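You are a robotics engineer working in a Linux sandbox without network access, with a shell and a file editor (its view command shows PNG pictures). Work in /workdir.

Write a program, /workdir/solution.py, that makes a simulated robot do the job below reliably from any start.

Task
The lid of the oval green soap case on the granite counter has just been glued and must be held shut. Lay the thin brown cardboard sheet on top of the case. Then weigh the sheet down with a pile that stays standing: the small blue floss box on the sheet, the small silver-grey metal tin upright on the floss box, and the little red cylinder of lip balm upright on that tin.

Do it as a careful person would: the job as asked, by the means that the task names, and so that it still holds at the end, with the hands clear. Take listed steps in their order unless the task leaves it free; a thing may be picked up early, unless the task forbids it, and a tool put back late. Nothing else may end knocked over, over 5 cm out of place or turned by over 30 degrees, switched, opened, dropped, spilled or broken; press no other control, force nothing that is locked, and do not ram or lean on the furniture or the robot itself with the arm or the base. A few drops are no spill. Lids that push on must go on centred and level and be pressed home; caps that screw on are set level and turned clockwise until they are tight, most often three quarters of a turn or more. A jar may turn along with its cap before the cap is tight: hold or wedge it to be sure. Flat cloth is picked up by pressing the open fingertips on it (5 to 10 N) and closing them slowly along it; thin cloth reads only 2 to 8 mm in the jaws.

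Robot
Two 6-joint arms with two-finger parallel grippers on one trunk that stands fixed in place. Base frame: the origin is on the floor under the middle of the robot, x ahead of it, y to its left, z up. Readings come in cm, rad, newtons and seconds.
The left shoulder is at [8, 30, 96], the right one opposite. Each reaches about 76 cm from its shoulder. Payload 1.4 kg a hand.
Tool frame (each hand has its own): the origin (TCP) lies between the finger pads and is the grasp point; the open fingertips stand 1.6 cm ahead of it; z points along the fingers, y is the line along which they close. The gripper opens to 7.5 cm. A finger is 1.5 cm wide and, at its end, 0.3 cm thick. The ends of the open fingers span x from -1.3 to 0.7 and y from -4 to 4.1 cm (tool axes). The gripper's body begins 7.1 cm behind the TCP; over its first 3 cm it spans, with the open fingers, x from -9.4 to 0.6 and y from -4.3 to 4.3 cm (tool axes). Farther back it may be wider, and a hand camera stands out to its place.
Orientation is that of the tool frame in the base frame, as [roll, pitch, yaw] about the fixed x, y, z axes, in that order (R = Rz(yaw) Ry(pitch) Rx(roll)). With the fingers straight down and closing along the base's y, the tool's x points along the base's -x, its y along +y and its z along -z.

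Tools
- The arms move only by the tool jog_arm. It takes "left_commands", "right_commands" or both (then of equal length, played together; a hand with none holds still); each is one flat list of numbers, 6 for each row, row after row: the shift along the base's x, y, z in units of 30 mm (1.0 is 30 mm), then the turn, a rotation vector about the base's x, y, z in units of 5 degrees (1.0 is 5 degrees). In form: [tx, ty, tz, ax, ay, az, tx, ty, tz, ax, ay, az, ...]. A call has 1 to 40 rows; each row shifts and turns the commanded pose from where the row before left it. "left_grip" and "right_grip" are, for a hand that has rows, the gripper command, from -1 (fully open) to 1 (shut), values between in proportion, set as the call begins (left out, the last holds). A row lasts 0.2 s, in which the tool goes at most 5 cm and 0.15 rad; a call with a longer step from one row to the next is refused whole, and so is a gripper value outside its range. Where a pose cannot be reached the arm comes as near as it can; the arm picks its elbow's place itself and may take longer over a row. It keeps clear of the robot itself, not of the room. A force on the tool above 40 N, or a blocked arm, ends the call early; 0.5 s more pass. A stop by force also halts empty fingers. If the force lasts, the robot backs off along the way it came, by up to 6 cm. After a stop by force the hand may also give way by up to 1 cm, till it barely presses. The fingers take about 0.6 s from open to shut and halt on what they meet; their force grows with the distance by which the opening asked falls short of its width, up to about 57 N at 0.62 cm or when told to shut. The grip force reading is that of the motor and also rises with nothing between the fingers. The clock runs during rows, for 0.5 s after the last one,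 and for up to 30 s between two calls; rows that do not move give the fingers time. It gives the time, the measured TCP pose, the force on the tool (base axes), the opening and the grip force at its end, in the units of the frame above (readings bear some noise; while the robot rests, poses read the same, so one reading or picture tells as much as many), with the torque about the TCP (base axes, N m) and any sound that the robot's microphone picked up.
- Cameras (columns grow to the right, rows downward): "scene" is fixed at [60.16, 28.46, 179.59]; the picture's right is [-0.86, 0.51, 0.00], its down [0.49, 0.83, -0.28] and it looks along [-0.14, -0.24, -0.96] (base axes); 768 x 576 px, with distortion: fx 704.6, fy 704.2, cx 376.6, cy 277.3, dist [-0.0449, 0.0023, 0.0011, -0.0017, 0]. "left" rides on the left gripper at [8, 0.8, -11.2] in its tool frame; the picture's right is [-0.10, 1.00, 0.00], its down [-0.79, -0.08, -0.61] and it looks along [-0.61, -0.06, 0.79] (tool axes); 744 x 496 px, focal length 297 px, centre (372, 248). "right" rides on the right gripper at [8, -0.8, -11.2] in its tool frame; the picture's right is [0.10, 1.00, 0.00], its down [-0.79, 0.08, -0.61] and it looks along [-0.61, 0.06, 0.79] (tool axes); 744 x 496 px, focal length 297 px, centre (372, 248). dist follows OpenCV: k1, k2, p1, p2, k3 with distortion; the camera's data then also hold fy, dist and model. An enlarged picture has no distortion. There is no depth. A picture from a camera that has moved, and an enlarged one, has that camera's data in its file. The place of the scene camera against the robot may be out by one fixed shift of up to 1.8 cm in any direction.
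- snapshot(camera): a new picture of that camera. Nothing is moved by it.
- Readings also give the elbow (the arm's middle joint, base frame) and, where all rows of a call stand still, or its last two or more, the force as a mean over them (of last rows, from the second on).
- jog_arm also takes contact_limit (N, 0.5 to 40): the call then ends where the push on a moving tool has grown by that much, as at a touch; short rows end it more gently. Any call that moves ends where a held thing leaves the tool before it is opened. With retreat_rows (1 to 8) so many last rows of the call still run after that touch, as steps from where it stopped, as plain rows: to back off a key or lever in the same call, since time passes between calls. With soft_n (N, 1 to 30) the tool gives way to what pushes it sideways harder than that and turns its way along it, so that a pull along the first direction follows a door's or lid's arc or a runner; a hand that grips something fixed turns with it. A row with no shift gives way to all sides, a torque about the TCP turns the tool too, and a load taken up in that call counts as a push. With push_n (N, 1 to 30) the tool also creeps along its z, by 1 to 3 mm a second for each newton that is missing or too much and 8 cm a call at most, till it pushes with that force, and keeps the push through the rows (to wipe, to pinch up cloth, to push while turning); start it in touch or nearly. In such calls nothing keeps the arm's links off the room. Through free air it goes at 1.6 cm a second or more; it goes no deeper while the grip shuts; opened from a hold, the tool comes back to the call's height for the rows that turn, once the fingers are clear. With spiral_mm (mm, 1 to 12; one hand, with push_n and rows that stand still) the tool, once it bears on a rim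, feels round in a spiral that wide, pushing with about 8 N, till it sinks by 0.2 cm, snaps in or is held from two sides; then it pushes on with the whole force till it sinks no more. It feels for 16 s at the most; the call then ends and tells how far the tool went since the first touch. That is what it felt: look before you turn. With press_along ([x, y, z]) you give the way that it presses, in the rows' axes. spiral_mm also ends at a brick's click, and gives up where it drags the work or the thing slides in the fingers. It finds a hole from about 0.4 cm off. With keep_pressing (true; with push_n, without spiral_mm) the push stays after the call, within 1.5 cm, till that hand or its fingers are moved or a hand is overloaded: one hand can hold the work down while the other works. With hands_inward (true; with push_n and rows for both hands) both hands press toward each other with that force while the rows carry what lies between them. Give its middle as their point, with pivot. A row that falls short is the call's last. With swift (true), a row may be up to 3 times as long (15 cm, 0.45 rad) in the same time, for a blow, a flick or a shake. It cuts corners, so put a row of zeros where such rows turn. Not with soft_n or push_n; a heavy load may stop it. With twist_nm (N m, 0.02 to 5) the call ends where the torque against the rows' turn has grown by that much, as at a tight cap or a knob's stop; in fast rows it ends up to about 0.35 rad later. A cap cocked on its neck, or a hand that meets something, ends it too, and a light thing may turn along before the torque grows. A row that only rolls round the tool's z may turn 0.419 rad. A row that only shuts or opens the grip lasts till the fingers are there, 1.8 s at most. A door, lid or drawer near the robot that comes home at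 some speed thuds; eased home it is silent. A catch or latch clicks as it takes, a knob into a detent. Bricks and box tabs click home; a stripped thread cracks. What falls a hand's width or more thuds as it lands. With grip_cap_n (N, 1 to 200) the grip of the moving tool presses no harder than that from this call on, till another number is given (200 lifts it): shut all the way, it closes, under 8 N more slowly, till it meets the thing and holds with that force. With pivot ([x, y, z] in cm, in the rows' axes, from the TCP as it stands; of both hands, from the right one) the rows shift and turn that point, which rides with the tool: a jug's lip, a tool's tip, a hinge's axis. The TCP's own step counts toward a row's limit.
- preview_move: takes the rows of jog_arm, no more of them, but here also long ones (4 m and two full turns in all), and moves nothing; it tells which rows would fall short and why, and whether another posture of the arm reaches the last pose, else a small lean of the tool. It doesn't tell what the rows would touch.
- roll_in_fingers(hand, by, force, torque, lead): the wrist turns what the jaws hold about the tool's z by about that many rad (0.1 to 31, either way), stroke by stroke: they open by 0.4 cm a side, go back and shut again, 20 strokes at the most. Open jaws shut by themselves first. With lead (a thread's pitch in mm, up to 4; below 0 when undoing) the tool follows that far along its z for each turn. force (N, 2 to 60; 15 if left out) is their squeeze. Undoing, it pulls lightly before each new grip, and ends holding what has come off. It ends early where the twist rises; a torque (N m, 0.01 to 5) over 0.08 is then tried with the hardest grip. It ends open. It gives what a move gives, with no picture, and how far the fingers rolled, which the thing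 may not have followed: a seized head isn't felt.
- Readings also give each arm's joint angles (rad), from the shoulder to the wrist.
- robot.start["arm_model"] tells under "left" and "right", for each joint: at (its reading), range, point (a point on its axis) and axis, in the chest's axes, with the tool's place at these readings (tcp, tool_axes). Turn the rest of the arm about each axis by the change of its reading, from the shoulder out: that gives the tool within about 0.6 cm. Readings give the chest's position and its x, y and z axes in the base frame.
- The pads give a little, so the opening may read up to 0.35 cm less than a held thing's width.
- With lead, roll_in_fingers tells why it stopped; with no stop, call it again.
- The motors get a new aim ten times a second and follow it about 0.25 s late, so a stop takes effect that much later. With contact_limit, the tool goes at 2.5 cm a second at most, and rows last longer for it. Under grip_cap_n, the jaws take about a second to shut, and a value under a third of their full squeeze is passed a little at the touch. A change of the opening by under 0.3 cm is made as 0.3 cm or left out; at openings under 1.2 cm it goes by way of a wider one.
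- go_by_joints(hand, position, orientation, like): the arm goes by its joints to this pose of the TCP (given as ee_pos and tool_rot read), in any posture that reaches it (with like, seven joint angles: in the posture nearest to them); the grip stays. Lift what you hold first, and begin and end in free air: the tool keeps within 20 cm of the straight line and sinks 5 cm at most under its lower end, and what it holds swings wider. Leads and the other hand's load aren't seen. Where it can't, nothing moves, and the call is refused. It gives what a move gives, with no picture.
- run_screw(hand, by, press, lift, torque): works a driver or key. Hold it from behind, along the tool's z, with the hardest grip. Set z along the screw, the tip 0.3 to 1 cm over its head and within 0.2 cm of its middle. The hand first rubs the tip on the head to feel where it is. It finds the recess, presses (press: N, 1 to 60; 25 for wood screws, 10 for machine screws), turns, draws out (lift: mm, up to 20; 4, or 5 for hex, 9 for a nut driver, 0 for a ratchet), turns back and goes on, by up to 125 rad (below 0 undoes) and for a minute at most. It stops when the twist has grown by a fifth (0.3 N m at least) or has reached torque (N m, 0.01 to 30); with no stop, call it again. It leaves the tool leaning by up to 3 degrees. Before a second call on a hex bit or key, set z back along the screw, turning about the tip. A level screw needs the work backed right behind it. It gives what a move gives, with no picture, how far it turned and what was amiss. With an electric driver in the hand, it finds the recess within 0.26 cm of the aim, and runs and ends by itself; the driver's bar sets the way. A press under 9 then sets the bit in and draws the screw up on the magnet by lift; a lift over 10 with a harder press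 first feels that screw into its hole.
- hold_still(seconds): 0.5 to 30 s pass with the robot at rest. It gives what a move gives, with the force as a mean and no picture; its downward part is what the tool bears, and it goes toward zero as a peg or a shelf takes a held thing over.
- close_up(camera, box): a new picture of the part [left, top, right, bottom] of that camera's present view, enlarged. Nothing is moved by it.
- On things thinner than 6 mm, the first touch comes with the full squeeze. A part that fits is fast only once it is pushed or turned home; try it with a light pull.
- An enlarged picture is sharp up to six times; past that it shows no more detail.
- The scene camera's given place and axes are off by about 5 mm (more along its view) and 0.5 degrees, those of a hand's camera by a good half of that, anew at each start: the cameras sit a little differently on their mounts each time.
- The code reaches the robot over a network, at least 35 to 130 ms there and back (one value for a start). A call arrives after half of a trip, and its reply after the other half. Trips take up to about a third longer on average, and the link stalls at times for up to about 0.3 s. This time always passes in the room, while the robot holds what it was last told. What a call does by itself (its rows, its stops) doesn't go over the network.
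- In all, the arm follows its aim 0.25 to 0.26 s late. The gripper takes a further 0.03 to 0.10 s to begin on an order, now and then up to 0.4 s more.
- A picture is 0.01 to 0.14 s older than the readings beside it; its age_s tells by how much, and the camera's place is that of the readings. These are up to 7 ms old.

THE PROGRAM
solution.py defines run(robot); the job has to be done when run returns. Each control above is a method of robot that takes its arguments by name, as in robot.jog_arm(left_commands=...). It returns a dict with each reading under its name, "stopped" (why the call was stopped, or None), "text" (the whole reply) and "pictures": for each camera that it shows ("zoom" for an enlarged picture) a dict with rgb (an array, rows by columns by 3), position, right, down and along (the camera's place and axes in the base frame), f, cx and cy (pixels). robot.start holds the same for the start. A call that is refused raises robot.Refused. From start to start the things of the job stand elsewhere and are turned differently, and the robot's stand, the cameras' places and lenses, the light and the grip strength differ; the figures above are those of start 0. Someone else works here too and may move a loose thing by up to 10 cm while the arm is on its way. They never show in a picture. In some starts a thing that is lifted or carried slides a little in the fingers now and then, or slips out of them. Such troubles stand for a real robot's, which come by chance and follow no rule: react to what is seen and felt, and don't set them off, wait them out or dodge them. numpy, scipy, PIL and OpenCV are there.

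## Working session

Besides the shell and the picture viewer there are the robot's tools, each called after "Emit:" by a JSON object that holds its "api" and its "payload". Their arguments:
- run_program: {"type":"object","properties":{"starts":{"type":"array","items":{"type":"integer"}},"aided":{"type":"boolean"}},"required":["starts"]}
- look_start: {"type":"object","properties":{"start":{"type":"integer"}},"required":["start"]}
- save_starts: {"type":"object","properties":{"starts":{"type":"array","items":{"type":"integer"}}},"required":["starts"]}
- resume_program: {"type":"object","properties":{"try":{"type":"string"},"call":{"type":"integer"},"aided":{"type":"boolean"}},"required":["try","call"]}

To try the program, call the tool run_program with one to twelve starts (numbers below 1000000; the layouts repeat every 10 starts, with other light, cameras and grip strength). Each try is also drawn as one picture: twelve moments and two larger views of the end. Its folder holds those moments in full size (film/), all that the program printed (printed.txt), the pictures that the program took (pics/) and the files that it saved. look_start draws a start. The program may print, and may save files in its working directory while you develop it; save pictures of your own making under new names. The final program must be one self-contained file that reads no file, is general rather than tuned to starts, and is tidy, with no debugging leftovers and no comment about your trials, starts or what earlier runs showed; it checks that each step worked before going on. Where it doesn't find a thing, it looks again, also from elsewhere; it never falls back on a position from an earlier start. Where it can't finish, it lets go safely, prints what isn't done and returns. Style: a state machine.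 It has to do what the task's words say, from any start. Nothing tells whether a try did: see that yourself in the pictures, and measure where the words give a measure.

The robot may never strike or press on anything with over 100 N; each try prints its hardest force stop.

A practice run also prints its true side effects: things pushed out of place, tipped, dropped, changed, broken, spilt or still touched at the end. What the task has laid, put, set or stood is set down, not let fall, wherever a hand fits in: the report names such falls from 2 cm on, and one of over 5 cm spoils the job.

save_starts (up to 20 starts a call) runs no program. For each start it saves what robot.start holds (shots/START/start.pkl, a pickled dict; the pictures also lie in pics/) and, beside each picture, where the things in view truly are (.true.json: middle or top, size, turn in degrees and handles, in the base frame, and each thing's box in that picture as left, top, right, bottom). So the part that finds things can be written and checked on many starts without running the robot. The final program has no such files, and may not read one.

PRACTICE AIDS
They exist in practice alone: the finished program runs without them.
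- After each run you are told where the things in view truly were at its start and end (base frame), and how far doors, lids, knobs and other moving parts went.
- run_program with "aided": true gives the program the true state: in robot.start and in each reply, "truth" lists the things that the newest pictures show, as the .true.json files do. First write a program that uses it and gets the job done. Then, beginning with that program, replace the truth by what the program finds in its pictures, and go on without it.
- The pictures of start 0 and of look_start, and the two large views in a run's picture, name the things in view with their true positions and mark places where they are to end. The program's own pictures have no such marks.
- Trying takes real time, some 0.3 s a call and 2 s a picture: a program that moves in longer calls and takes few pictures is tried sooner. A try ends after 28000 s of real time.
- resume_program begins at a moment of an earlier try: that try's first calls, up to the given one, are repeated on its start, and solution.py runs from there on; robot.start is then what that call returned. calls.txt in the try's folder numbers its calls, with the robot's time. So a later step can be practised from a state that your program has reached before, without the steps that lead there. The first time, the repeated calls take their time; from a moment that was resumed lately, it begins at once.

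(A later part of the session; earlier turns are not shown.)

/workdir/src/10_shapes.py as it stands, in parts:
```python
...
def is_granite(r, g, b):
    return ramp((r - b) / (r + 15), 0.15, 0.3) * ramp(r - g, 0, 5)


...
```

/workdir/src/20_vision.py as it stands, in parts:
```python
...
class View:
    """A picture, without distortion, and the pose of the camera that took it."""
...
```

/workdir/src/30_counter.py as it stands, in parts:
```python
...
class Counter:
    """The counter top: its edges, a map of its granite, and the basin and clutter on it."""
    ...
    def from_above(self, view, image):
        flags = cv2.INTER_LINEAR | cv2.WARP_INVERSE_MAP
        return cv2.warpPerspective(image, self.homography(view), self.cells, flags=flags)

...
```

```bash
cd /workdir && ls -la . src dev && cat src/10_shapes.py
```

```text
.:
total 40
drwxr-xr-x  8 agent agent 4096 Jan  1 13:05 .
drwxr-xr-x 22 root  root  4096 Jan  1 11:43 ..
drwxr-xr-x  2 agent agent 4096 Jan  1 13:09 dev
drwxr-xr-x  2 agent agent 4096 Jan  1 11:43 pics
drwxr-xr-x 10 agent agent 4096 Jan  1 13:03 runs
drwxr-xr-x 42 agent agent 4096 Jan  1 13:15 shots
-rw-r--r--  1 agent agent 2985 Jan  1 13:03 solution.py
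drwxr-xr-x  2 agent agent 4096 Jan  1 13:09 src
drwxr-xr-x  3 agent agent 4096 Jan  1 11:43 start0

dev:
total 30392
drwxr-xr-x 2 agent agent    4096 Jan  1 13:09 .
drwxr-xr-x 8 agent agent    4096 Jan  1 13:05 ..
-rw-r--r-- 1 agent agent 3678756 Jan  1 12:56 cal0.pkl
-rw-r--r-- 1 agent agent 3704732 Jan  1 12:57 cal1.pkl
-rw-r--r-- 1 agent agent 3707971 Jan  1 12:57 cal6.pkl
-rw-r--r-- 1 agent agent 3690107 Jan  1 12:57 cal9.pkl
-rw-r--r-- 1 agent agent    2440 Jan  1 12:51 exp_cal.py
-rw-r--r-- 1 agent agent    2189 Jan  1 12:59 exp_grip.py
-rw-r--r-- 1 agent agent    1267 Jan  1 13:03 exp_prev.py
-rw-r--r-- 1 agent agent    1718 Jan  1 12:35 kin.py
-rw-r--r-- 1 agent agent  776717 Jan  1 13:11 m.png
-rw-r--r-- 1 agent agent     698 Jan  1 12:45 mont.py
-rw-r--r-- 1 agent agent     696 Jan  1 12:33 ov.py
-rw-r--r-- 1 agent agent 2884191 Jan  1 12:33 ov0.png
-rw-r--r-- 1 agent agent 2961178 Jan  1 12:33 ov12.png
-rw-r--r-- 1 agent agent 2957431 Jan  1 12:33 ov16.png
-rw-r--r-- 1 agent agent 2999795 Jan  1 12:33 ov4.png
-rw-r--r-- 1 agent agent 3071119 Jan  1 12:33 ov8.png
-rw-r--r-- 1 agent agent     912 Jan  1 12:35 t1.py
-rw-r--r-- 1 agent agent    1713 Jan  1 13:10 t10.py
-rw-r--r-- 1 agent agent     819 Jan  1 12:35 t2.py
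-rw-r--r-- 1 agent agent    1496 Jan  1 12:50 t3.py
-rw-r--r-- 1 agent agent    1425 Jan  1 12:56 t4.py
-rw-r--r-- 1 agent agent    1489 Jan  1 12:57 t5.py
-rw-r--r-- 1 agent agent    1052 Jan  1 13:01 t6.py
-rw-r--r-- 1 agent agent     416 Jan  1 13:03 t7.py
-rw-r--r-- 1 agent agent    1339 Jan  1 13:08 t8.py
-rw-r--r-- 1 agent agent     817 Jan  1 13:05 t9.py
-rw-r--r-- 1 agent agent    3284 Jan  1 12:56 vis.py
-rw-r--r-- 1 agent agent  589442 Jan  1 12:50 z.png

src:
total 40
drwxr-xr-x 2 agent agent  4096 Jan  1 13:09 .
drwxr-xr-x 8 agent agent  4096 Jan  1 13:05 ..
-rw-r--r-- 1 agent agent  6365 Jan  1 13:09 10_shapes.py
-rw-r--r-- 1 agent agent 11221 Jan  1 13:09 20_vision.py
-rw-r--r-- 1 agent agent  9063 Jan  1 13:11 30_counter.py
"""Hold the soap case's lid shut: lay the cardboard sheet on it and pile floss box, tin and lip balm on top.

Lengths are in cm and angles in rad. Places are kept in the scene camera's version of the base frame. Each hand
learns where it truly is in that frame by matching its camera's pictures to the pattern of the granite.
"""
import copy
from collections import namedtuple
from enum import Enum, auto

import cv2
import numpy as np
from scipy.optimize import least_squares
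from scipy.spatial import ConvexHull
from scipy.spatial.transform import Rotation

DEG = np.pi / 180
UP = np.array([0.0, 0.0, 1.0])


class Trouble(Exception):
    """A step did not go as planned."""


# ---------------------------------------------------------------- poses and shapes

def rotation(vector):
    return Rotation.from_rotvec(vector).as_matrix()


def turn_of(matrix):
    return Rotation.from_matrix(matrix).as_rotvec()


def heading(vector):
    return np.arctan2(vector[1], vector[0])


class Pose(namedtuple("Pose", "p R")):
    """A rigid frame: origin p, axes in the columns of R."""

    def __call__(self, points):
        return np.asarray(points) @ self.R.T + self.p

    def __matmul__(self, other):
        return Pose(self(other.p), self.R @ other.R)

    def inverse(self):
        return Pose(-self.p @ self.R, self.R.T)

    def shifted(self, shift):
        return Pose(self.p + shift, self.R)

    def twisted(self, twist):
        """Shifted by twist[:3] and turned about its own origin by twist[3:]."""
        return Pose(self.p + twist[:3], rotation(twist[3:]) @ self.R)

    def twist_to(self, other):
        return np.r_[other.p - self.p, turn_of(other.R @ self.R.T)]

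    @property
    def tilt(self):
        return np.arccos(np.clip(self.R[2, 2], -1, 1))


def standing(position, yaw=0.0):
    return Pose(np.array(position, float), rotation(UP * yaw))


def aimed(position, yaw, pitch, roll=0.0):
    """Tool pose whose fingers point `pitch` up from straight down, toward `yaw`."""
    down = np.diag([-1.0, 1.0, -1.0])
    return Pose(np.array(position, float), rotation(UP * yaw) @ rotation([0, -pitch, 0]) @ down @ rotation(UP * roll))


class Solid:
    """A convex body, given by its corners."""

    def __init__(self, corners):
        self.corners = np.array(corners, float)
        self.planes = np.unique(ConvexHull(self.corners).equations.round(4), axis=0)
        self.middle = (self.corners.min(0) + self.corners.max(0)) / 2
        self.radius = np.linalg.norm(self.corners - self.middle, axis=1).max()

    def distance(self, points):
        """Lower bound of the distance from points in the body's frame; negative inside."""
        return (points @ self.planes[:, :3].T + self.planes[:, 3]).max(-1)

    def hides(self, eye, points):
        """Whether the body lies between the eye and each point, all in the body's frame."""
        start = self.planes[:, :3] @ eye + self.planes[:, 3]
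        rate = (points - eye) @ self.planes[:, :3].T
        crossing = -start / np.where(np.abs(rate) < 1e-9, 1e-9, rate)
        enter = np.where(rate < 0, crossing, 0).max(1)
        leave = np.where(rate >= 0, crossing, 1).min(1)
        return enter < leave


def block(xs, ys, zs):
    return Solid([(x, y, z) for x in xs for y in ys for z in zs])


def lathe(half_x, half_y, profile, sides=32):
    """Oval body from (relative radius, height) pairs."""
    angles = np.arange(sides) * 2 * np.pi / sides
    return Solid([(k * half_x * np.cos(a), k * half_y * np.sin(a), z) for k, z in profile for a in angles])


def bevelled_block(half_x, half_y, height, bevel):
    insets = ((0, bevel, bevel), (bevel, 0, bevel), (bevel, bevel, 0))
    return Solid([(sx * (half_x - a), sy * (half_y - b), z) for a, b, c in insets
                  for sx in (-1, 1) for sy in (-1, 1) for z in (c, height - c)])


def can(radius, height, bevel):
    k = 1 - bevel / radius
    return lathe(radius, radius, [(k, 0), (1, bevel), (1, height - bevel), (k, height)])


# ---------------------------------------------------------------- the things of the job

def ramp(value, low, high):
    return np.clip((value - low) / (high - low), 0, 1)


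def is_green(r, g, b):
    return ramp((g - np.maximum(r, b)) / (g + 15), 0.08, 0.25)


def is_blue(r, g, b):
    return ramp((b - np.maximum(r, g)) / (b + 15), 0.15, 0.38)


def is_label(r, g, b):
    return ramp((b - g) / (r + 15), -0.12, -0.05) * ramp(r, 90, 130)


def is_granite(r, g, b):
    return ramp((r - b) / (r + 15), 0.15, 0.3) * ramp(r - g, 0, 5)


def is_red(r, g, b):
    return ramp((r - np.maximum(g, b)) / (r + 15), 0.42, 0.58)


def is_cardboard(r, g, b):
    yellow, orange = (g - b) / (r + 15), (r - g) / (r + 15)
    return ramp(yellow, 0.17, 0.25) * ramp(orange, 0.05, 0.12) * ramp(orange, 0.42, 0.34) * ramp(r, 50, 80)


def is_metal(r, g, b):
    top, bottom = np.maximum(np.maximum(r, g), b), np.minimum(np.minimum(r, g), b)
    return ramp((top - bottom) / (top + 30), 0.32, 0.2) * ramp(top, 215, 180) * ramp(top, 15, 35)


def is_dark(r, g, b):
    return ramp(np.maximum(np.maximum(r, g), b), 130, 90)


# A thing's origin is the middle of its foot. `side` and `top` list the (solid, colour) patches that it shows from
# there. `period` is the turn after which it looks the same (0: round); `grips` are heights at which to hold it.
Thing = namedtuple("Thing", "name solid size side top period grips")


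def make_thing(name, solid, colour, period, grips=(), top=None):
    side = ((solid, colour),)
    return Thing(name, solid, tuple(np.ptp(solid.corners, axis=0)), side, top or side, period, grips)


CASE = make_thing("soap case", lathe(6.45, 4.6, [(0.66, 0), (0.93, 1), (1, 2.35), (0.95, 3.35), (0.63, 4)]),
                  is_green, np.pi)
SHEET = make_thing("cardboard sheet", block((-9.25, 9.25), (-5, 5), (0, 0.4)), is_cardboard, np.pi)
FLOSS = make_thing("floss box", bevelled_block(2.9, 3.1, 3.0, 0.2), is_blue, 2 * np.pi, (1.8, 2.2, 2.6),
                   top=((block((-2.85, 2.85), (-3.05, 0), (0.1, 2.9)), is_blue),
                        (block((-2.75, 2.75), (0, 2.95), (2.98, 3)), is_label)))
TIN = make_thing("tin", can(2.4, 7.0, 0.15), is_metal, 0, (4.2, 5.2),
                 top=((lathe(2.35, 2.35, [(1, 6.9), (1, 6.95)]), is_metal),))
BALM = make_thing("lip balm", can(1.6, 6.0, 0.15), is_red, 0, (3.6, 4.5))
PILE = (CASE, SHEET, FLOSS, TIN, BALM)
```

```bash
cd /workdir && cat src/20_vision.py
```

```text
# ---------------------------------------------------------------- pictures

def white_balanced(image):
    """The image with the colour cast taken out that its pale tiles show."""
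    pixels = image[::4, ::4].reshape(-1, 3)
    top = pixels.max(1)
    pale = (top > 120) & (top < 250) & (pixels.min(1) > 0.75 * top)
    if pale.mean() < 0.08:
        return image
    cast = np.median(pixels[pale] / top[pale, None], axis=0)
    return image * (cast.mean() / cast)


class View:
    """A picture, without distortion, and the pose of the camera that took it."""

    def __init__(self, picture):
        axes = Rotation.from_matrix(np.c_[picture["right"], picture["down"], picture["along"]]).as_matrix()
        self.pose = Pose(np.array(picture["position"], float), axes)
        self.K = np.array([[picture["f"], 0, picture["cx"] - 0.5],
                           [0, picture.get("fy", picture["f"]), picture["cy"] - 0.5], [0, 0, 1]])
        self.rgb = np.ascontiguousarray(picture["rgb"])
        if np.any(picture.get("dist", 0)):
            self.rgb = cv2.undistort(self.rgb, self.K, np.array(picture["dist"], float))
        self.size = self.rgb.shape[1::-1]
        self.smooth = white_balanced(cv2.GaussianBlur(self.rgb.astype(np.float32), (0, 0), 0.7))
        self.colours = {}

    def colour(self, test):
        if test not in self.colours:
            self.colours[test] = test(*cv2.split(self.smooth)).astype(np.float32)
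        return self.colours[test]

    def project(self, points):
        seen = (points - self.pose.p) @ self.pose.R @ self.K.T
        return seen[..., :2] / np.maximum(seen[..., 2:], 1.0)

    def shows(self, pixels, border=3):
        return np.all((pixels > border) & (pixels < np.array(self.size) - 1 - border), axis=-1)

    def rays(self, pixels):
        return (pixels - self.K[:2, 2]) / np.diag(self.K)[:2] @ self.pose.R[:, :2].T + self.pose.R[:, 2]

    def on_level(self, pixels, z):
        rays = self.rays(pixels)
        return self.pose.p + rays * ((z - self.pose.p[2]) / rays[:, 2:])


def sample(image, pixels):
    """Image values at a two-dimensional array of pixels."""
    pixels = pixels.astype(np.float32)
    return cv2.remap(image, pixels[..., 0], pixels[..., 1], cv2.INTER_LINEAR, borderMode=cv2.BORDER_REPLICATE)


def hidden(view, points, blockers):
    out = ~view.shows(view.project(points))
    for solid, pose in blockers:
        local = pose.inverse()
        out |= solid.hides(local(view.pose.p), local(points))
    return out


def outline(view, solid, pose, count=140):
    """Evenly spaced points of a body's outline in a view, with their outward directions in the picture."""
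    corners = pose(solid.corners)
    pixels = view.project(corners)
    order = cv2.convexHull(pixels.astype(np.float32), returnPoints=False)[:, 0]
    corners, pixels = corners[order], pixels[order]
    edges = np.roll(pixels, -1, 0) - pixels
    lengths = np.linalg.norm(edges, axis=1) + 1e-9
    ends = np.cumsum(lengths)
    along = (np.arange(count) + 0.5) * ends[-1] / count
    k = np.searchsorted(ends, along)
    share = 1 - (ends[k] - along) / lengths[k]
    points = corners[k] + share[:, None] * (np.roll(corners, -1, 0) - corners)[k]
    return points, (edges[:, ::-1] * [1, -1] / lengths[:, None])[k]


def edge_profiles(view, colour, pixels, normals, offsets):
    """How much each place along each normal looks like the edge of something of that colour."""
    at = pixels[:, None] + offsets[:, None] * normals[:, None]
    across = normals[:, None]
    along = across[..., ::-1] * [1, -1]
    step = sum(sample(view.smooth, at + 0.7 * across + k * along) - sample(view.smooth, at - 0.7 * across + k * along)
               for k in (-1.2, 0, 1.2)) / 3
    strength = np.linalg.norm(step, axis=-1)
    inside, outside = (sample(view.colour(colour), at + k * across) for k in (-2.5, 2.5))
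    return strength, strength / (strength + 20) * (0.2 + 0.8 * inside) * (1 - 0.7 * outside)


def patches(view, thing, pose):
    """The coloured patches by which a thing is known from where the view is taken."""
    eye = pose.inverse()(view.pose.p) - thing.solid.middle
    return thing.top if eye[2] > 0.75 * np.linalg.norm(eye) else thing.side


def coverage(view, solid, colour, pose, blockers):
    """The colour at the visible ones of 160 points spread over a silhouette."""
    rim, _ = outline(view, solid, pose, 40)
    middle = pose(solid.middle)
    points = np.concatenate([middle + k * (rim - middle) for k in (0.25, 0.5, 0.7, 0.85)])
    return sample(view.colour(colour), view.project(points)[None])[0][~hidden(view, points, blockers)]


# Shares: of the visible outline that lies on edges, of the visible area with the right colour, of the area in view.
Fit = namedtuple("Fit", "pose edge colour visible")


def freedom(shift, turn=(0, 0, 0), axes=np.eye(3)):
    """Twists, as columns, by which a pose is uncertain: so much along and about each of the given axes."""
    twists = np.kron(np.eye(2), axes) * np.r_[shift, turn]
    return twists[:, np.any(twists, axis=0)]


def fit_outline(group, views, free, blockers=()):
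    """Move a group of (thing, pose) as one, by up to 2.5 times `free`, till its outlines lie on edges in the views.

    `blockers` are the other (solid, pose) pairs that may hide it. The fit tells the pose of the first thing.
    """
    guess = group[0][1]
    rng = np.random.default_rng(0)
    amount, edge = np.zeros(free.shape[1]), 0.0

    def sights(anchor):
        placed = [(thing, anchor @ guess.inverse() @ pose) for thing, pose in group]
        for view in views:
            for thing, pose in placed:
                others = [(other.solid, at) for other, at in placed if other is not thing] + list(blockers)
                for solid, colour in patches(view, thing, pose):
                    yield view, solid, colour, pose, others

    for scope in (2.5, 0.8, 0, 0, 0):
        anchor = guess.twisted(free @ amount)
        rates, lines = [], []
        for view, solid, colour, pose, others in sights(anchor):
            points, normals = outline(view, solid, pose)
            visible = ~hidden(view, points, others)
            points, normals = points[visible], normals[visible]
            if len(points):
                pixels = view.project(points)
                moved = points + 0.01 * (free[:3].T[:, None] + np.cross(free[3:].T[:, None], points - anchor.p))
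                rates.append(100 * np.einsum("kni,ni->nk", view.project(moved) - pixels, normals))
                lines.append((view, colour, pixels, normals))
        if sum(map(len, rates)) < 15:
            return Fit(guess, 0.0, 0.0, 0.0)
        rates = np.concatenate(rates)
        reach = np.ceil(min(80, 2.5 + scope * np.linalg.norm(rates, axis=1).max()))
        offsets = np.arange(-reach, reach + 0.1, 0.5)
        strength, score = map(np.concatenate, zip(*(edge_profiles(*line, offsets) for line in lines)))
        if scope:
            amount = amount + coarse_step(score, rates, reach, scope, amount, rng)
        else:
            step, edge = fine_step(strength, score, rates, offsets, amount)
            amount = amount + step
    anchor = guess.twisted(free @ amount)
    seen = [coverage(*sight) for sight in sights(anchor)]
    colours = np.concatenate(seen)
    return Fit(anchor, edge, colours.sum() / max(len(colours), 1), max(map(len, seen)) / 160)


def coarse_step(score, rates, reach, scope, amount, rng):
    """Random search, narrowing round the best trials, for the step that puts most outline points on edges."""
    rows, size = np.arange(len(rates)), rates.shape[1]
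    trials = rng.uniform(-scope, scope, (3000, size))
    for blur in (0.25, 0.12, 0.05, 0.02):
        width = np.clip(blur * reach, 1.0, 8.0)
        soft = cv2.GaussianBlur(cv2.dilate(score, np.ones((1, int(width) | 1))), (0, 1), width)
        index = np.clip(np.rint(2 * (trials @ rates.T + reach)).astype(int), 0, score.shape[1] - 1)
        merit = soft[rows, index].mean(1) - 0.002 * ((trials + amount) ** 2).sum(1)
        best = trials[np.argsort(-merit)[:40]]
        trials = np.repeat(best, 40, 0) + rng.normal(0, 0.6 * blur * scope, (1600, size))
        trials[:40] = best
    return best[0]


def fine_step(strength, score, rates, offsets, amount):
    """Robust least-squares step onto the nearest edges, and the share of the outline that then lies on one."""
    rows = np.arange(len(rates))
    peak = np.clip(score.argmax(1), 2, len(offsets) - 3)
    around = peak[:, None] + np.arange(-2, 3)
    near = strength[rows[:, None], around]
    near = near - near.min(1, keepdims=True) + 1e-6
    target = (near * offsets[around]).sum(1) / near.sum(1)
    found, step = score[rows, peak], np.zeros_like(amount)
    for _ in range(4):
        weighted = rates.T * found / (1 + (target - rates @ step) ** 2 / 0.5)
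        step = np.linalg.solve(weighted @ rates + np.eye(len(amount)), weighted @ target - amount)
    return step, np.mean((found > 0.12) & (np.abs(target - rates @ step) < 1.2))


def contrast(view, thing, pose):
    """Share of the right colour within a thing's patches, less that in a band round them."""
    band = max(2, int(0.8 * view.K[0, 0] / np.linalg.norm(pose.p - view.pose.p)))
    merits = []
    for solid, colour in patches(view, thing, pose):
        hull = cv2.convexHull(view.project(pose(solid.corners)).astype(np.float32))[:, 0]
        low = np.maximum(hull.min(0).astype(int) - band, 0)
        high = np.minimum(hull.max(0).astype(int) + band + 1, view.size)
        if np.any(high - low < 3):
            return -1.0
        inside = np.zeros((high - low)[::-1], np.uint8)
        cv2.fillConvexPoly(inside, np.rint(4 * (hull - low)).astype(np.int32), 1, shift=2)
        ring = cv2.dilate(inside, np.ones((2 * band + 1,) * 2, np.uint8)) - inside
        patch = view.colour(colour)[low[1]:high[1], low[0]:high[0]]
        merits.append((patch * inside).sum() / max(cv2.contourArea(hull), inside.sum(), 1) - cv2.mean(patch, ring)[0])
    return (min(merits) + np.mean(merits)) / 2


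def candidates(view, thing, spots, rest, period, count=3):
    """The best few poses of a thing that rests as `rest` does, turned about the vertical, at one of `spots`."""
    solid, colour = patches(view, thing, standing(np.median(spots, axis=0)) @ rest)[0]
    middle = rest(solid.middle)
    pixels = view.project(spots + UP * middle[2])
    scale = solid.radius * view.K[0, 0] / np.median(np.linalg.norm(spots - view.pose.p, axis=1))
    inner, outer = (sample(cv2.GaussianBlur(view.colour(colour), (0, 0), k * scale), pixels[None])[0]
                    for k in (0.35, 1.0))
    promise = np.where(view.shows(pixels), inner - 0.7 * outer, -1)
    centred = rest.shifted(-middle * [1, 1, 0])
    yaws = np.arange(0, period - 0.01, 15 * DEG) if period else [0.0]
    poses = [standing(spot, yaw) @ centred for spot in spots[np.argsort(-promise)[:120]] for yaw in yaws]
    out = []
    for merit, k in sorted(((contrast(view, thing, pose), k) for k, pose in enumerate(poses)), reverse=True):
        if merit < 0.2 or len(out) == count:
            break
        if all(np.linalg.norm(poses[k].p - other.p) > 3 for other in out):
            out.append(poses[k])
    return out
```

```bash
cd /workdir && cat src/30_counter.py && cat dev/t10.py && cat dev/t8.py && cat dev/kin.py
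```

```text
# ---------------------------------------------------------------- the counter

def best_run(values):
    """The stretch of values with the largest sum."""
    sums = np.r_[0, np.cumsum(values)]
    stop = np.argmax(sums - np.minimum.accumulate(sums))
    return slice(np.argmin(sums[:stop + 1]), stop)


class Counter:
    """The counter top: its edges, a map of its granite, and the basin and clutter on it."""

    CELL = 0.08
    THICKNESS = 3.0

    def __init__(self, views, height, low, high):
        """Map the level `height` between the corners `low` and `high`; later views are laid over earlier ones."""
        self.z, self.origin = height, np.array(low, float)
        self.cells = tuple(((np.array(high) - low) / self.CELL).astype(int))
        image = np.zeros((*self.cells[::-1], 3), np.float32)
        for view in views:
            seen = self.from_above(view, np.ones(view.rgb.shape[:2], np.float32)) > 0.999
            image[seen] = self.from_above(view, view.rgb)[seen]
        self.grey = cv2.cvtColor(image, cv2.COLOR_RGB2GRAY)
        self.granite = self.find_granite(image)
        if self.granite.sum() * self.CELL ** 2 < 200:
            raise Trouble("the counter is not in view")
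        rows = best_run(self.granite.mean(1) - 0.1)
        for _ in range(2):
            columns = best_run(self.granite[rows].mean(0) - 0.17)
            rows = best_run(self.granite[:, columns][:, :int(25 / self.CELL)].mean(1) - 0.22)
        self.front, self.right = self.origin + self.CELL * np.array([columns.start, rows.start])
        self.back, self.left = self.origin + self.CELL * np.array([columns.stop, rows.stop])
        self.corner = standing([self.front, self.right, self.z])
        self.slab = block((0, 90), (0, 90), (-self.THICKNESS, 0))
        self.granite &= self.on_top(self.grid(), 0.0)
        self.basin = self.find_basin()
        self.clutter = np.full(self.granite.shape, np.inf, np.float32)

    def homography(self, view):
        """From cells of the map to pixels of the view."""
        corner = np.r_[self.origin, self.z] - view.pose.p
        return view.K @ view.pose.R.T @ np.c_[[self.CELL, 0, 0], [0, self.CELL, 0], corner]

    def from_above(self, view, image):
        flags = cv2.INTER_LINEAR | cv2.WARP_INVERSE_MAP
        return cv2.warpPerspective(image, self.homography(view), self.cells, flags=flags)

    def disc(self, diameter):
        return cv2.getStructuringElement(cv2.MORPH_ELLIPSE, (int(diameter / self.CELL) | 1,) * 2)

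    def find_granite(self, image):
        """Mask of the brown, speckled parts of the map that hang together."""
        def blur(values, width):
            return cv2.GaussianBlur(values, (0, 0), width / self.CELL)

        grain = blur(self.grey, 0.12) - cv2.medianBlur(self.grey.astype(np.uint8), 19)
        speckled = blur((np.abs(grain) > 0.05 * (blur(self.grey, 1.0) + 15)).astype(np.float32), 0.6) > 0.36
        brown = is_granite(*cv2.split(blur(image, 0.4))) > 0.2
        mask = cv2.morphologyEx((speckled & brown).astype(np.uint8), cv2.MORPH_CLOSE, self.disc(1.0))
        mask = cv2.morphologyEx(mask, cv2.MORPH_OPEN, self.disc(2.2))
        _, labels, stats, _ = cv2.connectedComponentsWithStats(mask)
        large = np.nonzero(stats[:, cv2.CC_STAT_AREA] * self.CELL ** 2 > 60)[0][1:]
        return np.isin(labels, large).astype(np.uint8)

    def fit_edges(self, view, known):
        """Sharpen the front and right edges, where none of the `known` (thing, pose) pairs hides them."""
        far = [block((x, 200), (y, 200), (-5, 1)) for x, y in ((25, -20), (-20, self.left - self.right - 5))]
        blockers = [(part, self.corner) for part in far] + [(thing.solid, pose) for thing, pose in known]
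        slab = make_thing("counter", block((0, 40), (0, 60), (-self.THICKNESS, 0)), is_granite, 0)
        self.corner = fit_outline([(slab, self.corner)], [view], freedom((0.6, 0.6, 0), (0, 0, 0.006)), blockers).pose
        self.front, self.right = self.corner.p[:2]

    def find_basin(self):
        """Middle and radius of the largest round gap in the granite."""
        gap = (self.granite == 0) & self.on_top(self.grid(), 0.0)
        depth = cv2.distanceTransform(np.pad(gap.astype(np.uint8), 1), cv2.DIST_L2, 5)[1:-1, 1:-1]
        _, radius, _, cell = cv2.minMaxLoc(depth)
        return self.origin + self.CELL * np.array(cell), radius * self.CELL

    def grid(self, step=1):
        columns, rows = np.meshgrid(*(np.arange(0, n, step) for n in self.cells))
        return np.dstack([self.origin + self.CELL * np.dstack([columns, rows]), np.full(rows.shape, self.z)])

    def on_top(self, points, margin):
        x, y = points[..., 0], points[..., 1]
        return (x > self.front + margin) & (x < self.back) & (y > self.right + margin) & (y < self.left - margin)

    def from_basin(self, points):
        middle, radius = self.basin
        return np.linalg.norm(points[..., :2] - middle, axis=-1) - radius

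    def spots(self):
        """Places, close together, at which something may stand."""
        points = self.grid(8).reshape(-1, 3)
        return points[self.on_top(points, -1.0) & (self.from_basin(points) > 0) & (self.from_clutter(points) > 1.0)]

    def note_clutter(self, view, known):
        """Whatever stands on the counter, apart from the `known` (thing, pose) pairs, is kept clear of."""
        cover = np.zeros(view.rgb.shape[:2], np.uint8)
        for thing, pose in known:
            cv2.fillConvexPoly(cover, cv2.convexHull(view.project(pose(thing.solid.corners)).astype(np.int32)), 1)
        free = cv2.dilate(self.from_above(view, cover), self.disc(3.0)) | self.granite
        grid = self.grid()
        clutter = ((free == 0) & self.on_top(grid, 0.5) & (self.from_basin(grid) > 1.0)).astype(np.uint8)
        clutter = cv2.morphologyEx(clutter, cv2.MORPH_OPEN, self.disc(3.0))
        self.clutter = cv2.distanceTransform(1 - clutter, cv2.DIST_L2, 5) * self.CELL

    def from_clutter(self, points):
        cell = np.clip(np.rint((points[..., :2] - self.origin) / self.CELL).astype(int), 0, np.array(self.cells) - 1)
        return self.clutter[cell[..., 1], cell[..., 0]]

    def place_camera(self, view, blockers, searches):
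        """The true pose of a camera that sees the granite and its covariance, or None."""
        view = copy.copy(view)
        grey = cv2.cvtColor(view.rgb, cv2.COLOR_RGB2GRAY).astype(np.float32)
        for search in searches:
            expected, found = self.match_granite(view, grey, blockers, search)
            if len(found) < 20:
                return None
            _, agree = cv2.findHomography(expected, found, cv2.RANSAC, 2.5 if search > 20 else 1.5, maxIters=5000)
            if agree is None or agree.sum() < 20:
                return None
            agree = agree.ravel() > 0
            points, found, guess = view.on_level(expected[agree], self.z), found[agree], view.pose

            def misses(twist):
                view.pose = guess.twisted(twist)
                return np.r_[(view.project(points) - found).ravel(), twist[:3] / 3, twist[3:] / 0.1]

            solved = least_squares(misses, np.zeros(6), loss="soft_l1")
            view.pose = guess.twisted(solved.x)
        return view.pose, 2.0 * np.linalg.inv(solved.jac.T @ solved.jac)

    def match_granite(self, view, grey, blockers, search):
        """Pixels at which patches of the map are expected in a view, and those at which they are found."""
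        (width, height), half_x, half_y = view.size, 12, 8
        homography = self.homography(view)
        fine = cv2.warpPerspective(self.grey, [[3, 0, 1], [0, 3, 1], [0, 0, 1]] @ homography, (3 * width, 3 * height))
        drawn = cv2.resize(fine, view.size, interpolation=cv2.INTER_AREA)
        usable = cv2.warpPerspective(self.granite, homography, view.size, flags=cv2.INTER_NEAREST)
        usable = cv2.erode(usable, np.ones((2 * half_y - 3, 2 * half_x - 3), np.uint8), borderValue=0)
        pixels = np.mgrid[half_x:width - half_x:12, half_y:height - half_y:8].reshape(2, -1).T
        pixels = pixels[(usable[pixels[:, 1], pixels[:, 0]] > 0) & (view.rays(pixels)[:, 2] < -0.1)]
        expected, found = [], []
        for x, y in pixels[~hidden(view, view.on_level(pixels, self.z), blockers)]:
            left, top = max(0, x - half_x - search), max(0, y - half_y - search)
            match = cv2.matchTemplate(grey[top:y + half_y + search + 1, left:x + half_x + search + 1],
                                      drawn[y - half_y:y + half_y + 1, x - half_x:x + half_x + 1], cv2.TM_CCOEFF_NORMED)
            _, best, _, (i, j) = cv2.minMaxLoc(match)
            if best > 0.55 and 0 < i < match.shape[1] - 1 and 0 < j < match.shape[0] - 1:
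                before, after = match[[j, j - 1], [i - 1, i]], match[[j, j + 1], [i + 1, i]]
                between = 0.5 * (before - after) / np.minimum(before + after - 2 * best, -1e-6)
                expected.append((x, y))
                found.append(between + (left + half_x + i, top + half_y + j))
        return np.array(expected, float), np.array(found)


import sys,time,pickle,json
exec(''.join(open(f'src/{n}.py').read() for n in('10_shapes','20_vision','30_counter')))
np.set_printoptions(precision=2,suppress=True,linewidth=170)
ims=[]
for s in map(int,sys.argv[1:]):
    d=pickle.load(open(f'shots/{s}/start.pkl','rb')); T={t['name']:t for t in json.load(open(f'shots/{s}/pics/000_scene.true.json'))['things']}
    v=View(d['pictures']['scene']); S=T['cardboard sheet']['centre']; t0=time.time()
    C=Counter([v],86,(28,-25),(100,70))
    known=[]
    for th in PILE:
        res=[fit_outline([(th,c)],[v],freedom((.5,.5,0),(0,0,.1*(th.period>0)))) for c in candidates(v,th,C.spots(),standing([0,0,0]),th.period)]
        if res: known.append((th,max(res,key=lambda f:contrast(v,th,f.pose)+f.edge).pose))
    C.fit_edges(v,known); C.note_clutter(v,known); P=known[1][1].p
    print(s,np.array([C.corner.inverse()(P)[0],C.right-P[1],C.left-P[1],np.degrees(heading(C.corner.R[:,0])),*(C.basin[0]-P[:2]),C.basin[1]]),round(time.time()-t0,1))
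    o=C.from_above(v,v.rgb); cs,_=cv2.findContours(C.granite,cv2.RETR_LIST,cv2.CHAIN_APPROX_NONE); cv2.drawContours(o,cs,-1,(255,0,255),3)
    cs,_=cv2.findContours((C.clutter==0).astype(np.uint8),cv2.RETR_LIST,cv2.CHAIN_APPROX_NONE); cv2.drawContours(o,cs,-1,(0,255,255),5)
    c=lambda p:tuple(((np.array(p)-C.origin)/C.CELL).astype(int))
    cv2.rectangle(o,c((C.front,C.right)),c((C.back,C.left)),(255,255,0),2); cv2.circle(o,c(C.basin[0]),int(C.basin[1]/C.CELL),(0,255,0),3)
    for th,p in known: cv2.circle(o,c(p.p[:2]),10,(255,0,0),-1)
    ims.append(cv2.resize(o,None,fx=.28,fy=.28,interpolation=cv2.INTER_AREA))
cv2.imwrite('dev/m.png',np.vstack([np.hstack(ims[i:i+6]) for i in range(0,len(ims)-5,6)])[...,::-1])
import sys,time,pickle,json
exec(open('src/10_shapes.py').read()+open('src/20_vision.py').read())
np.set_printoptions(precision=2,suppress=True,linewidth=170)
N={'soap case':'soap box','tin':'small tin'}
for s in map(int,sys.argv[1:]):
    d=pickle.load(open(f'shots/{s}/start.pkl','rb')); T={t['name']:t for t in json.load(open(f'shots/{s}/pics/000_scene.true.json'))['things']}
    v=View(d['pictures']['scene']); S=T['cardboard sheet']['centre']
    spots=np.array([(x,y,86) for x in np.arange(S[0]-5,S[0]+30,.7) for y in np.arange(S[1]-15,S[1]+42,.7)])
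    line=f'{s}:'; t0=time.time(); e0=None
    for th in PILE:
        t=T[N.get(th.name,th.name)]; res=[]
        for c in candidates(v,th,spots,standing([0,0,0]),th.period):
            f=fit_outline([(th,c)],[v],freedom((.5,.5,0),(0,0,.1*(th.period>0)))); res.append((contrast(v,th,f.pose),f))
        res.sort(key=lambda r:-r[0]-r[1].edge)
        if not res: line+='| NONE'; continue
        m,f=res[0]; e=f.pose.p[:2]-t['centre'][:2]
        if e0 is None: e0=e
        line+=f" | {e-e0 if th is not CASE else e} {(np.degrees(heading(f.pose.R[:,0]))-t['yaw']+90)%180-90 if th.period else 0:.0f} m{m:.2f} e{f.edge:.2f}"+(f" ({res[1][0]:.1f},{res[1][1].edge:.1f})" if len(res)>1 else '')
    p=line.replace('0.','.').split('|'); print(p[0],p[3],'|',p[4],round(time.time()-t0,1))
import numpy as np, pickle
from scipy.spatial.transform import Rotation as Rot
def rv(v): return Rot.from_rotvec(v).as_matrix()
def axis_rot(a,t):
    K=np.array([[0,-a[2],a[1]],[a[2],0,-a[0]],[-a[1],a[0],0]])
    return np.eye(3)+np.sin(t)*K+(1-np.cos(t))*K@K
class Kin:
    def __init__(s,start,hand):
        m=start['arm_model'][hand]; c=np.array(start['chest position'])
        s.idx=[i for i,a in enumerate(m['axis']) if np.linalg.norm(a)>.5]
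        s.at=np.array(m['at'])[s.idx]; s.rng=np.array(m['range'])[s.idx]
        s.pt=np.array(m['point'])[s.idx]+c; s.ax=np.array(m['axis'])[s.idx]; s.ax/=np.linalg.norm(s.ax,axis=1)[:,None]
        s.tcp=np.array(m['tcp'])+c; s.R=Rot.from_matrix(np.array(m['tool_axes']).T).as_matrix()
    def fk(s,q):
        R=np.eye(3);t=np.zeros(3);P=[];A=[]
        for i in range(6):
            P.append(R@s.pt[i]+t);A.append(R@s.ax[i])
            r=axis_rot(s.ax[i],q[i]-s.at[i]); t=t+R@(s.pt[i]-r@s.pt[i]); R=R@r
        return R@s.tcp+t,R@s.R,np.array(P),np.array(A)
    def ik(s,p,R,q=None,n=60):
        q=s.at.copy() if q is None else q.copy()
        for k in range(n):
            pp,RR,P,A=s.fk(q)
            e=np.r_[(p-pp)/20,Rot.from_matrix(R@RR.T).as_rotvec()]
            if np.abs(e).max()<1e-4: break
            J=np.vstack([np.cross(A,pp-P).T/20,A.T])
            d=J.T@np.linalg.solve(J@J.T+1e-3*np.eye(6),e)
            d*=min(1,.5/np.abs(d).max())
            q=np.clip(q+d,s.rng[:,0],s.rng[:,1])
        return q,np.linalg.norm(e[:3])*20,np.linalg.norm(e[3:])
def tool(yaw,alpha,roll=0):
    z=np.array([np.sin(alpha),0,-np.cos(alpha)]);x=np.array([-np.cos(alpha),0,-np.sin(alpha)]);y=np.cross(z,x)
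    return rv([0,0,yaw])@np.c_[x,y,z]@rv([0,0,roll])
```

```bash
cd /workdir && python3 dev/t10.py 0 6 10 14 4 19
```

```text
0 [  3.06 -13.76  36.96   0.42  25.69  14.    15.98] 1.7
6 [ 3.03 -5.31 42.2   0.12 21.59 13.24 12.24] 1.8
10 [ 9.24 -1.86 42.47  0.02 25.99 14.07 15.92] 1.8
14 [  4.93 -34.72  42.25   0.02  26.02  13.69  16.14] 1.8
4 [  2.85 -13.75  41.6   -0.23  20.04  13.6   10.64] 1.8
19 [  3.   -13.99  40.58  -0.03  26.11  13.78  16.22] 1.8
```

View /workdir/dev/m.png

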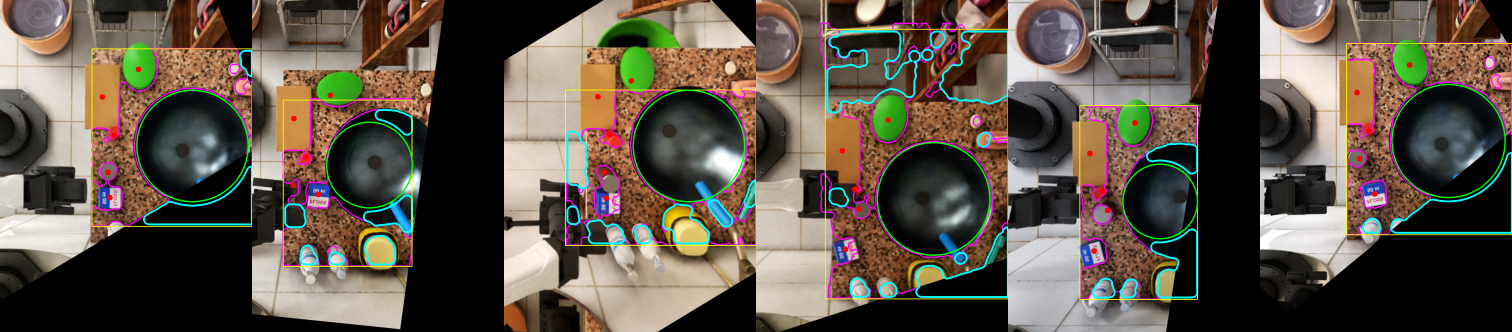

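```bash
cd /workdir && cat > dev/t11.py <<'EOF'
import sys,time,pickle,json
exec(''.join(open(f'src/{n}.py').read() for n in('10_shapes','20_vision','30_counter')))
ims=[];ims2=[]
for s in map(int,sys.argv[1:]):
    d=pickle.load(open(f'shots/{s}/start.pkl','rb'))
    v=View(d['pictures']['scene'])
    C=Counter([v],86,(28,-25),(100,70))
    image=C.from_above(v,v.rgb).astype(np.float32)
    blur=lambda a,w:cv2.GaussianBlur(a,(0,0),w/C.CELL)
    g=np.log(blur(C.grey,0.15)+25)
    gy,gx=np.gradient(g,C.CELL)
    n=np.hypot(gx,gy); k=1/np.maximum(1,n/0.5); gx*=k; gy*=k
    a,b,c=(blur(q,0.6) for q in(gx*gx,gx*gy,gy*gy))
    lam=np.sqrt(np.maximum((a+c)/2-np.hypot((a-c)/2,b),0))
    brown=is_granite(*cv2.split(blur(image,0.4)))
    t=np.percentile(lam[brown>0.5],80); print(s,t)
    ims.append(cv2.resize(np.clip(lam/t*200,0,255).astype(np.uint8),None,fx=.28,fy=.28,interpolation=cv2.INTER_AREA))
    ims2.append(cv2.resize((brown*255).astype(np.uint8),None,fx=.28,fy=.28,interpolation=cv2.INTER_AREA))
cv2.imwrite('dev/m.png',np.vstack([np.hstack(ims),np.hstack(ims2)]))
EOF
python3 dev/t11.py 0 6 10 14 4 19
```

```text
0 0.2655314
6 0.26478523
10 0.2542107
14 0.245813
4 0.26139942
19 0.27352622
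```

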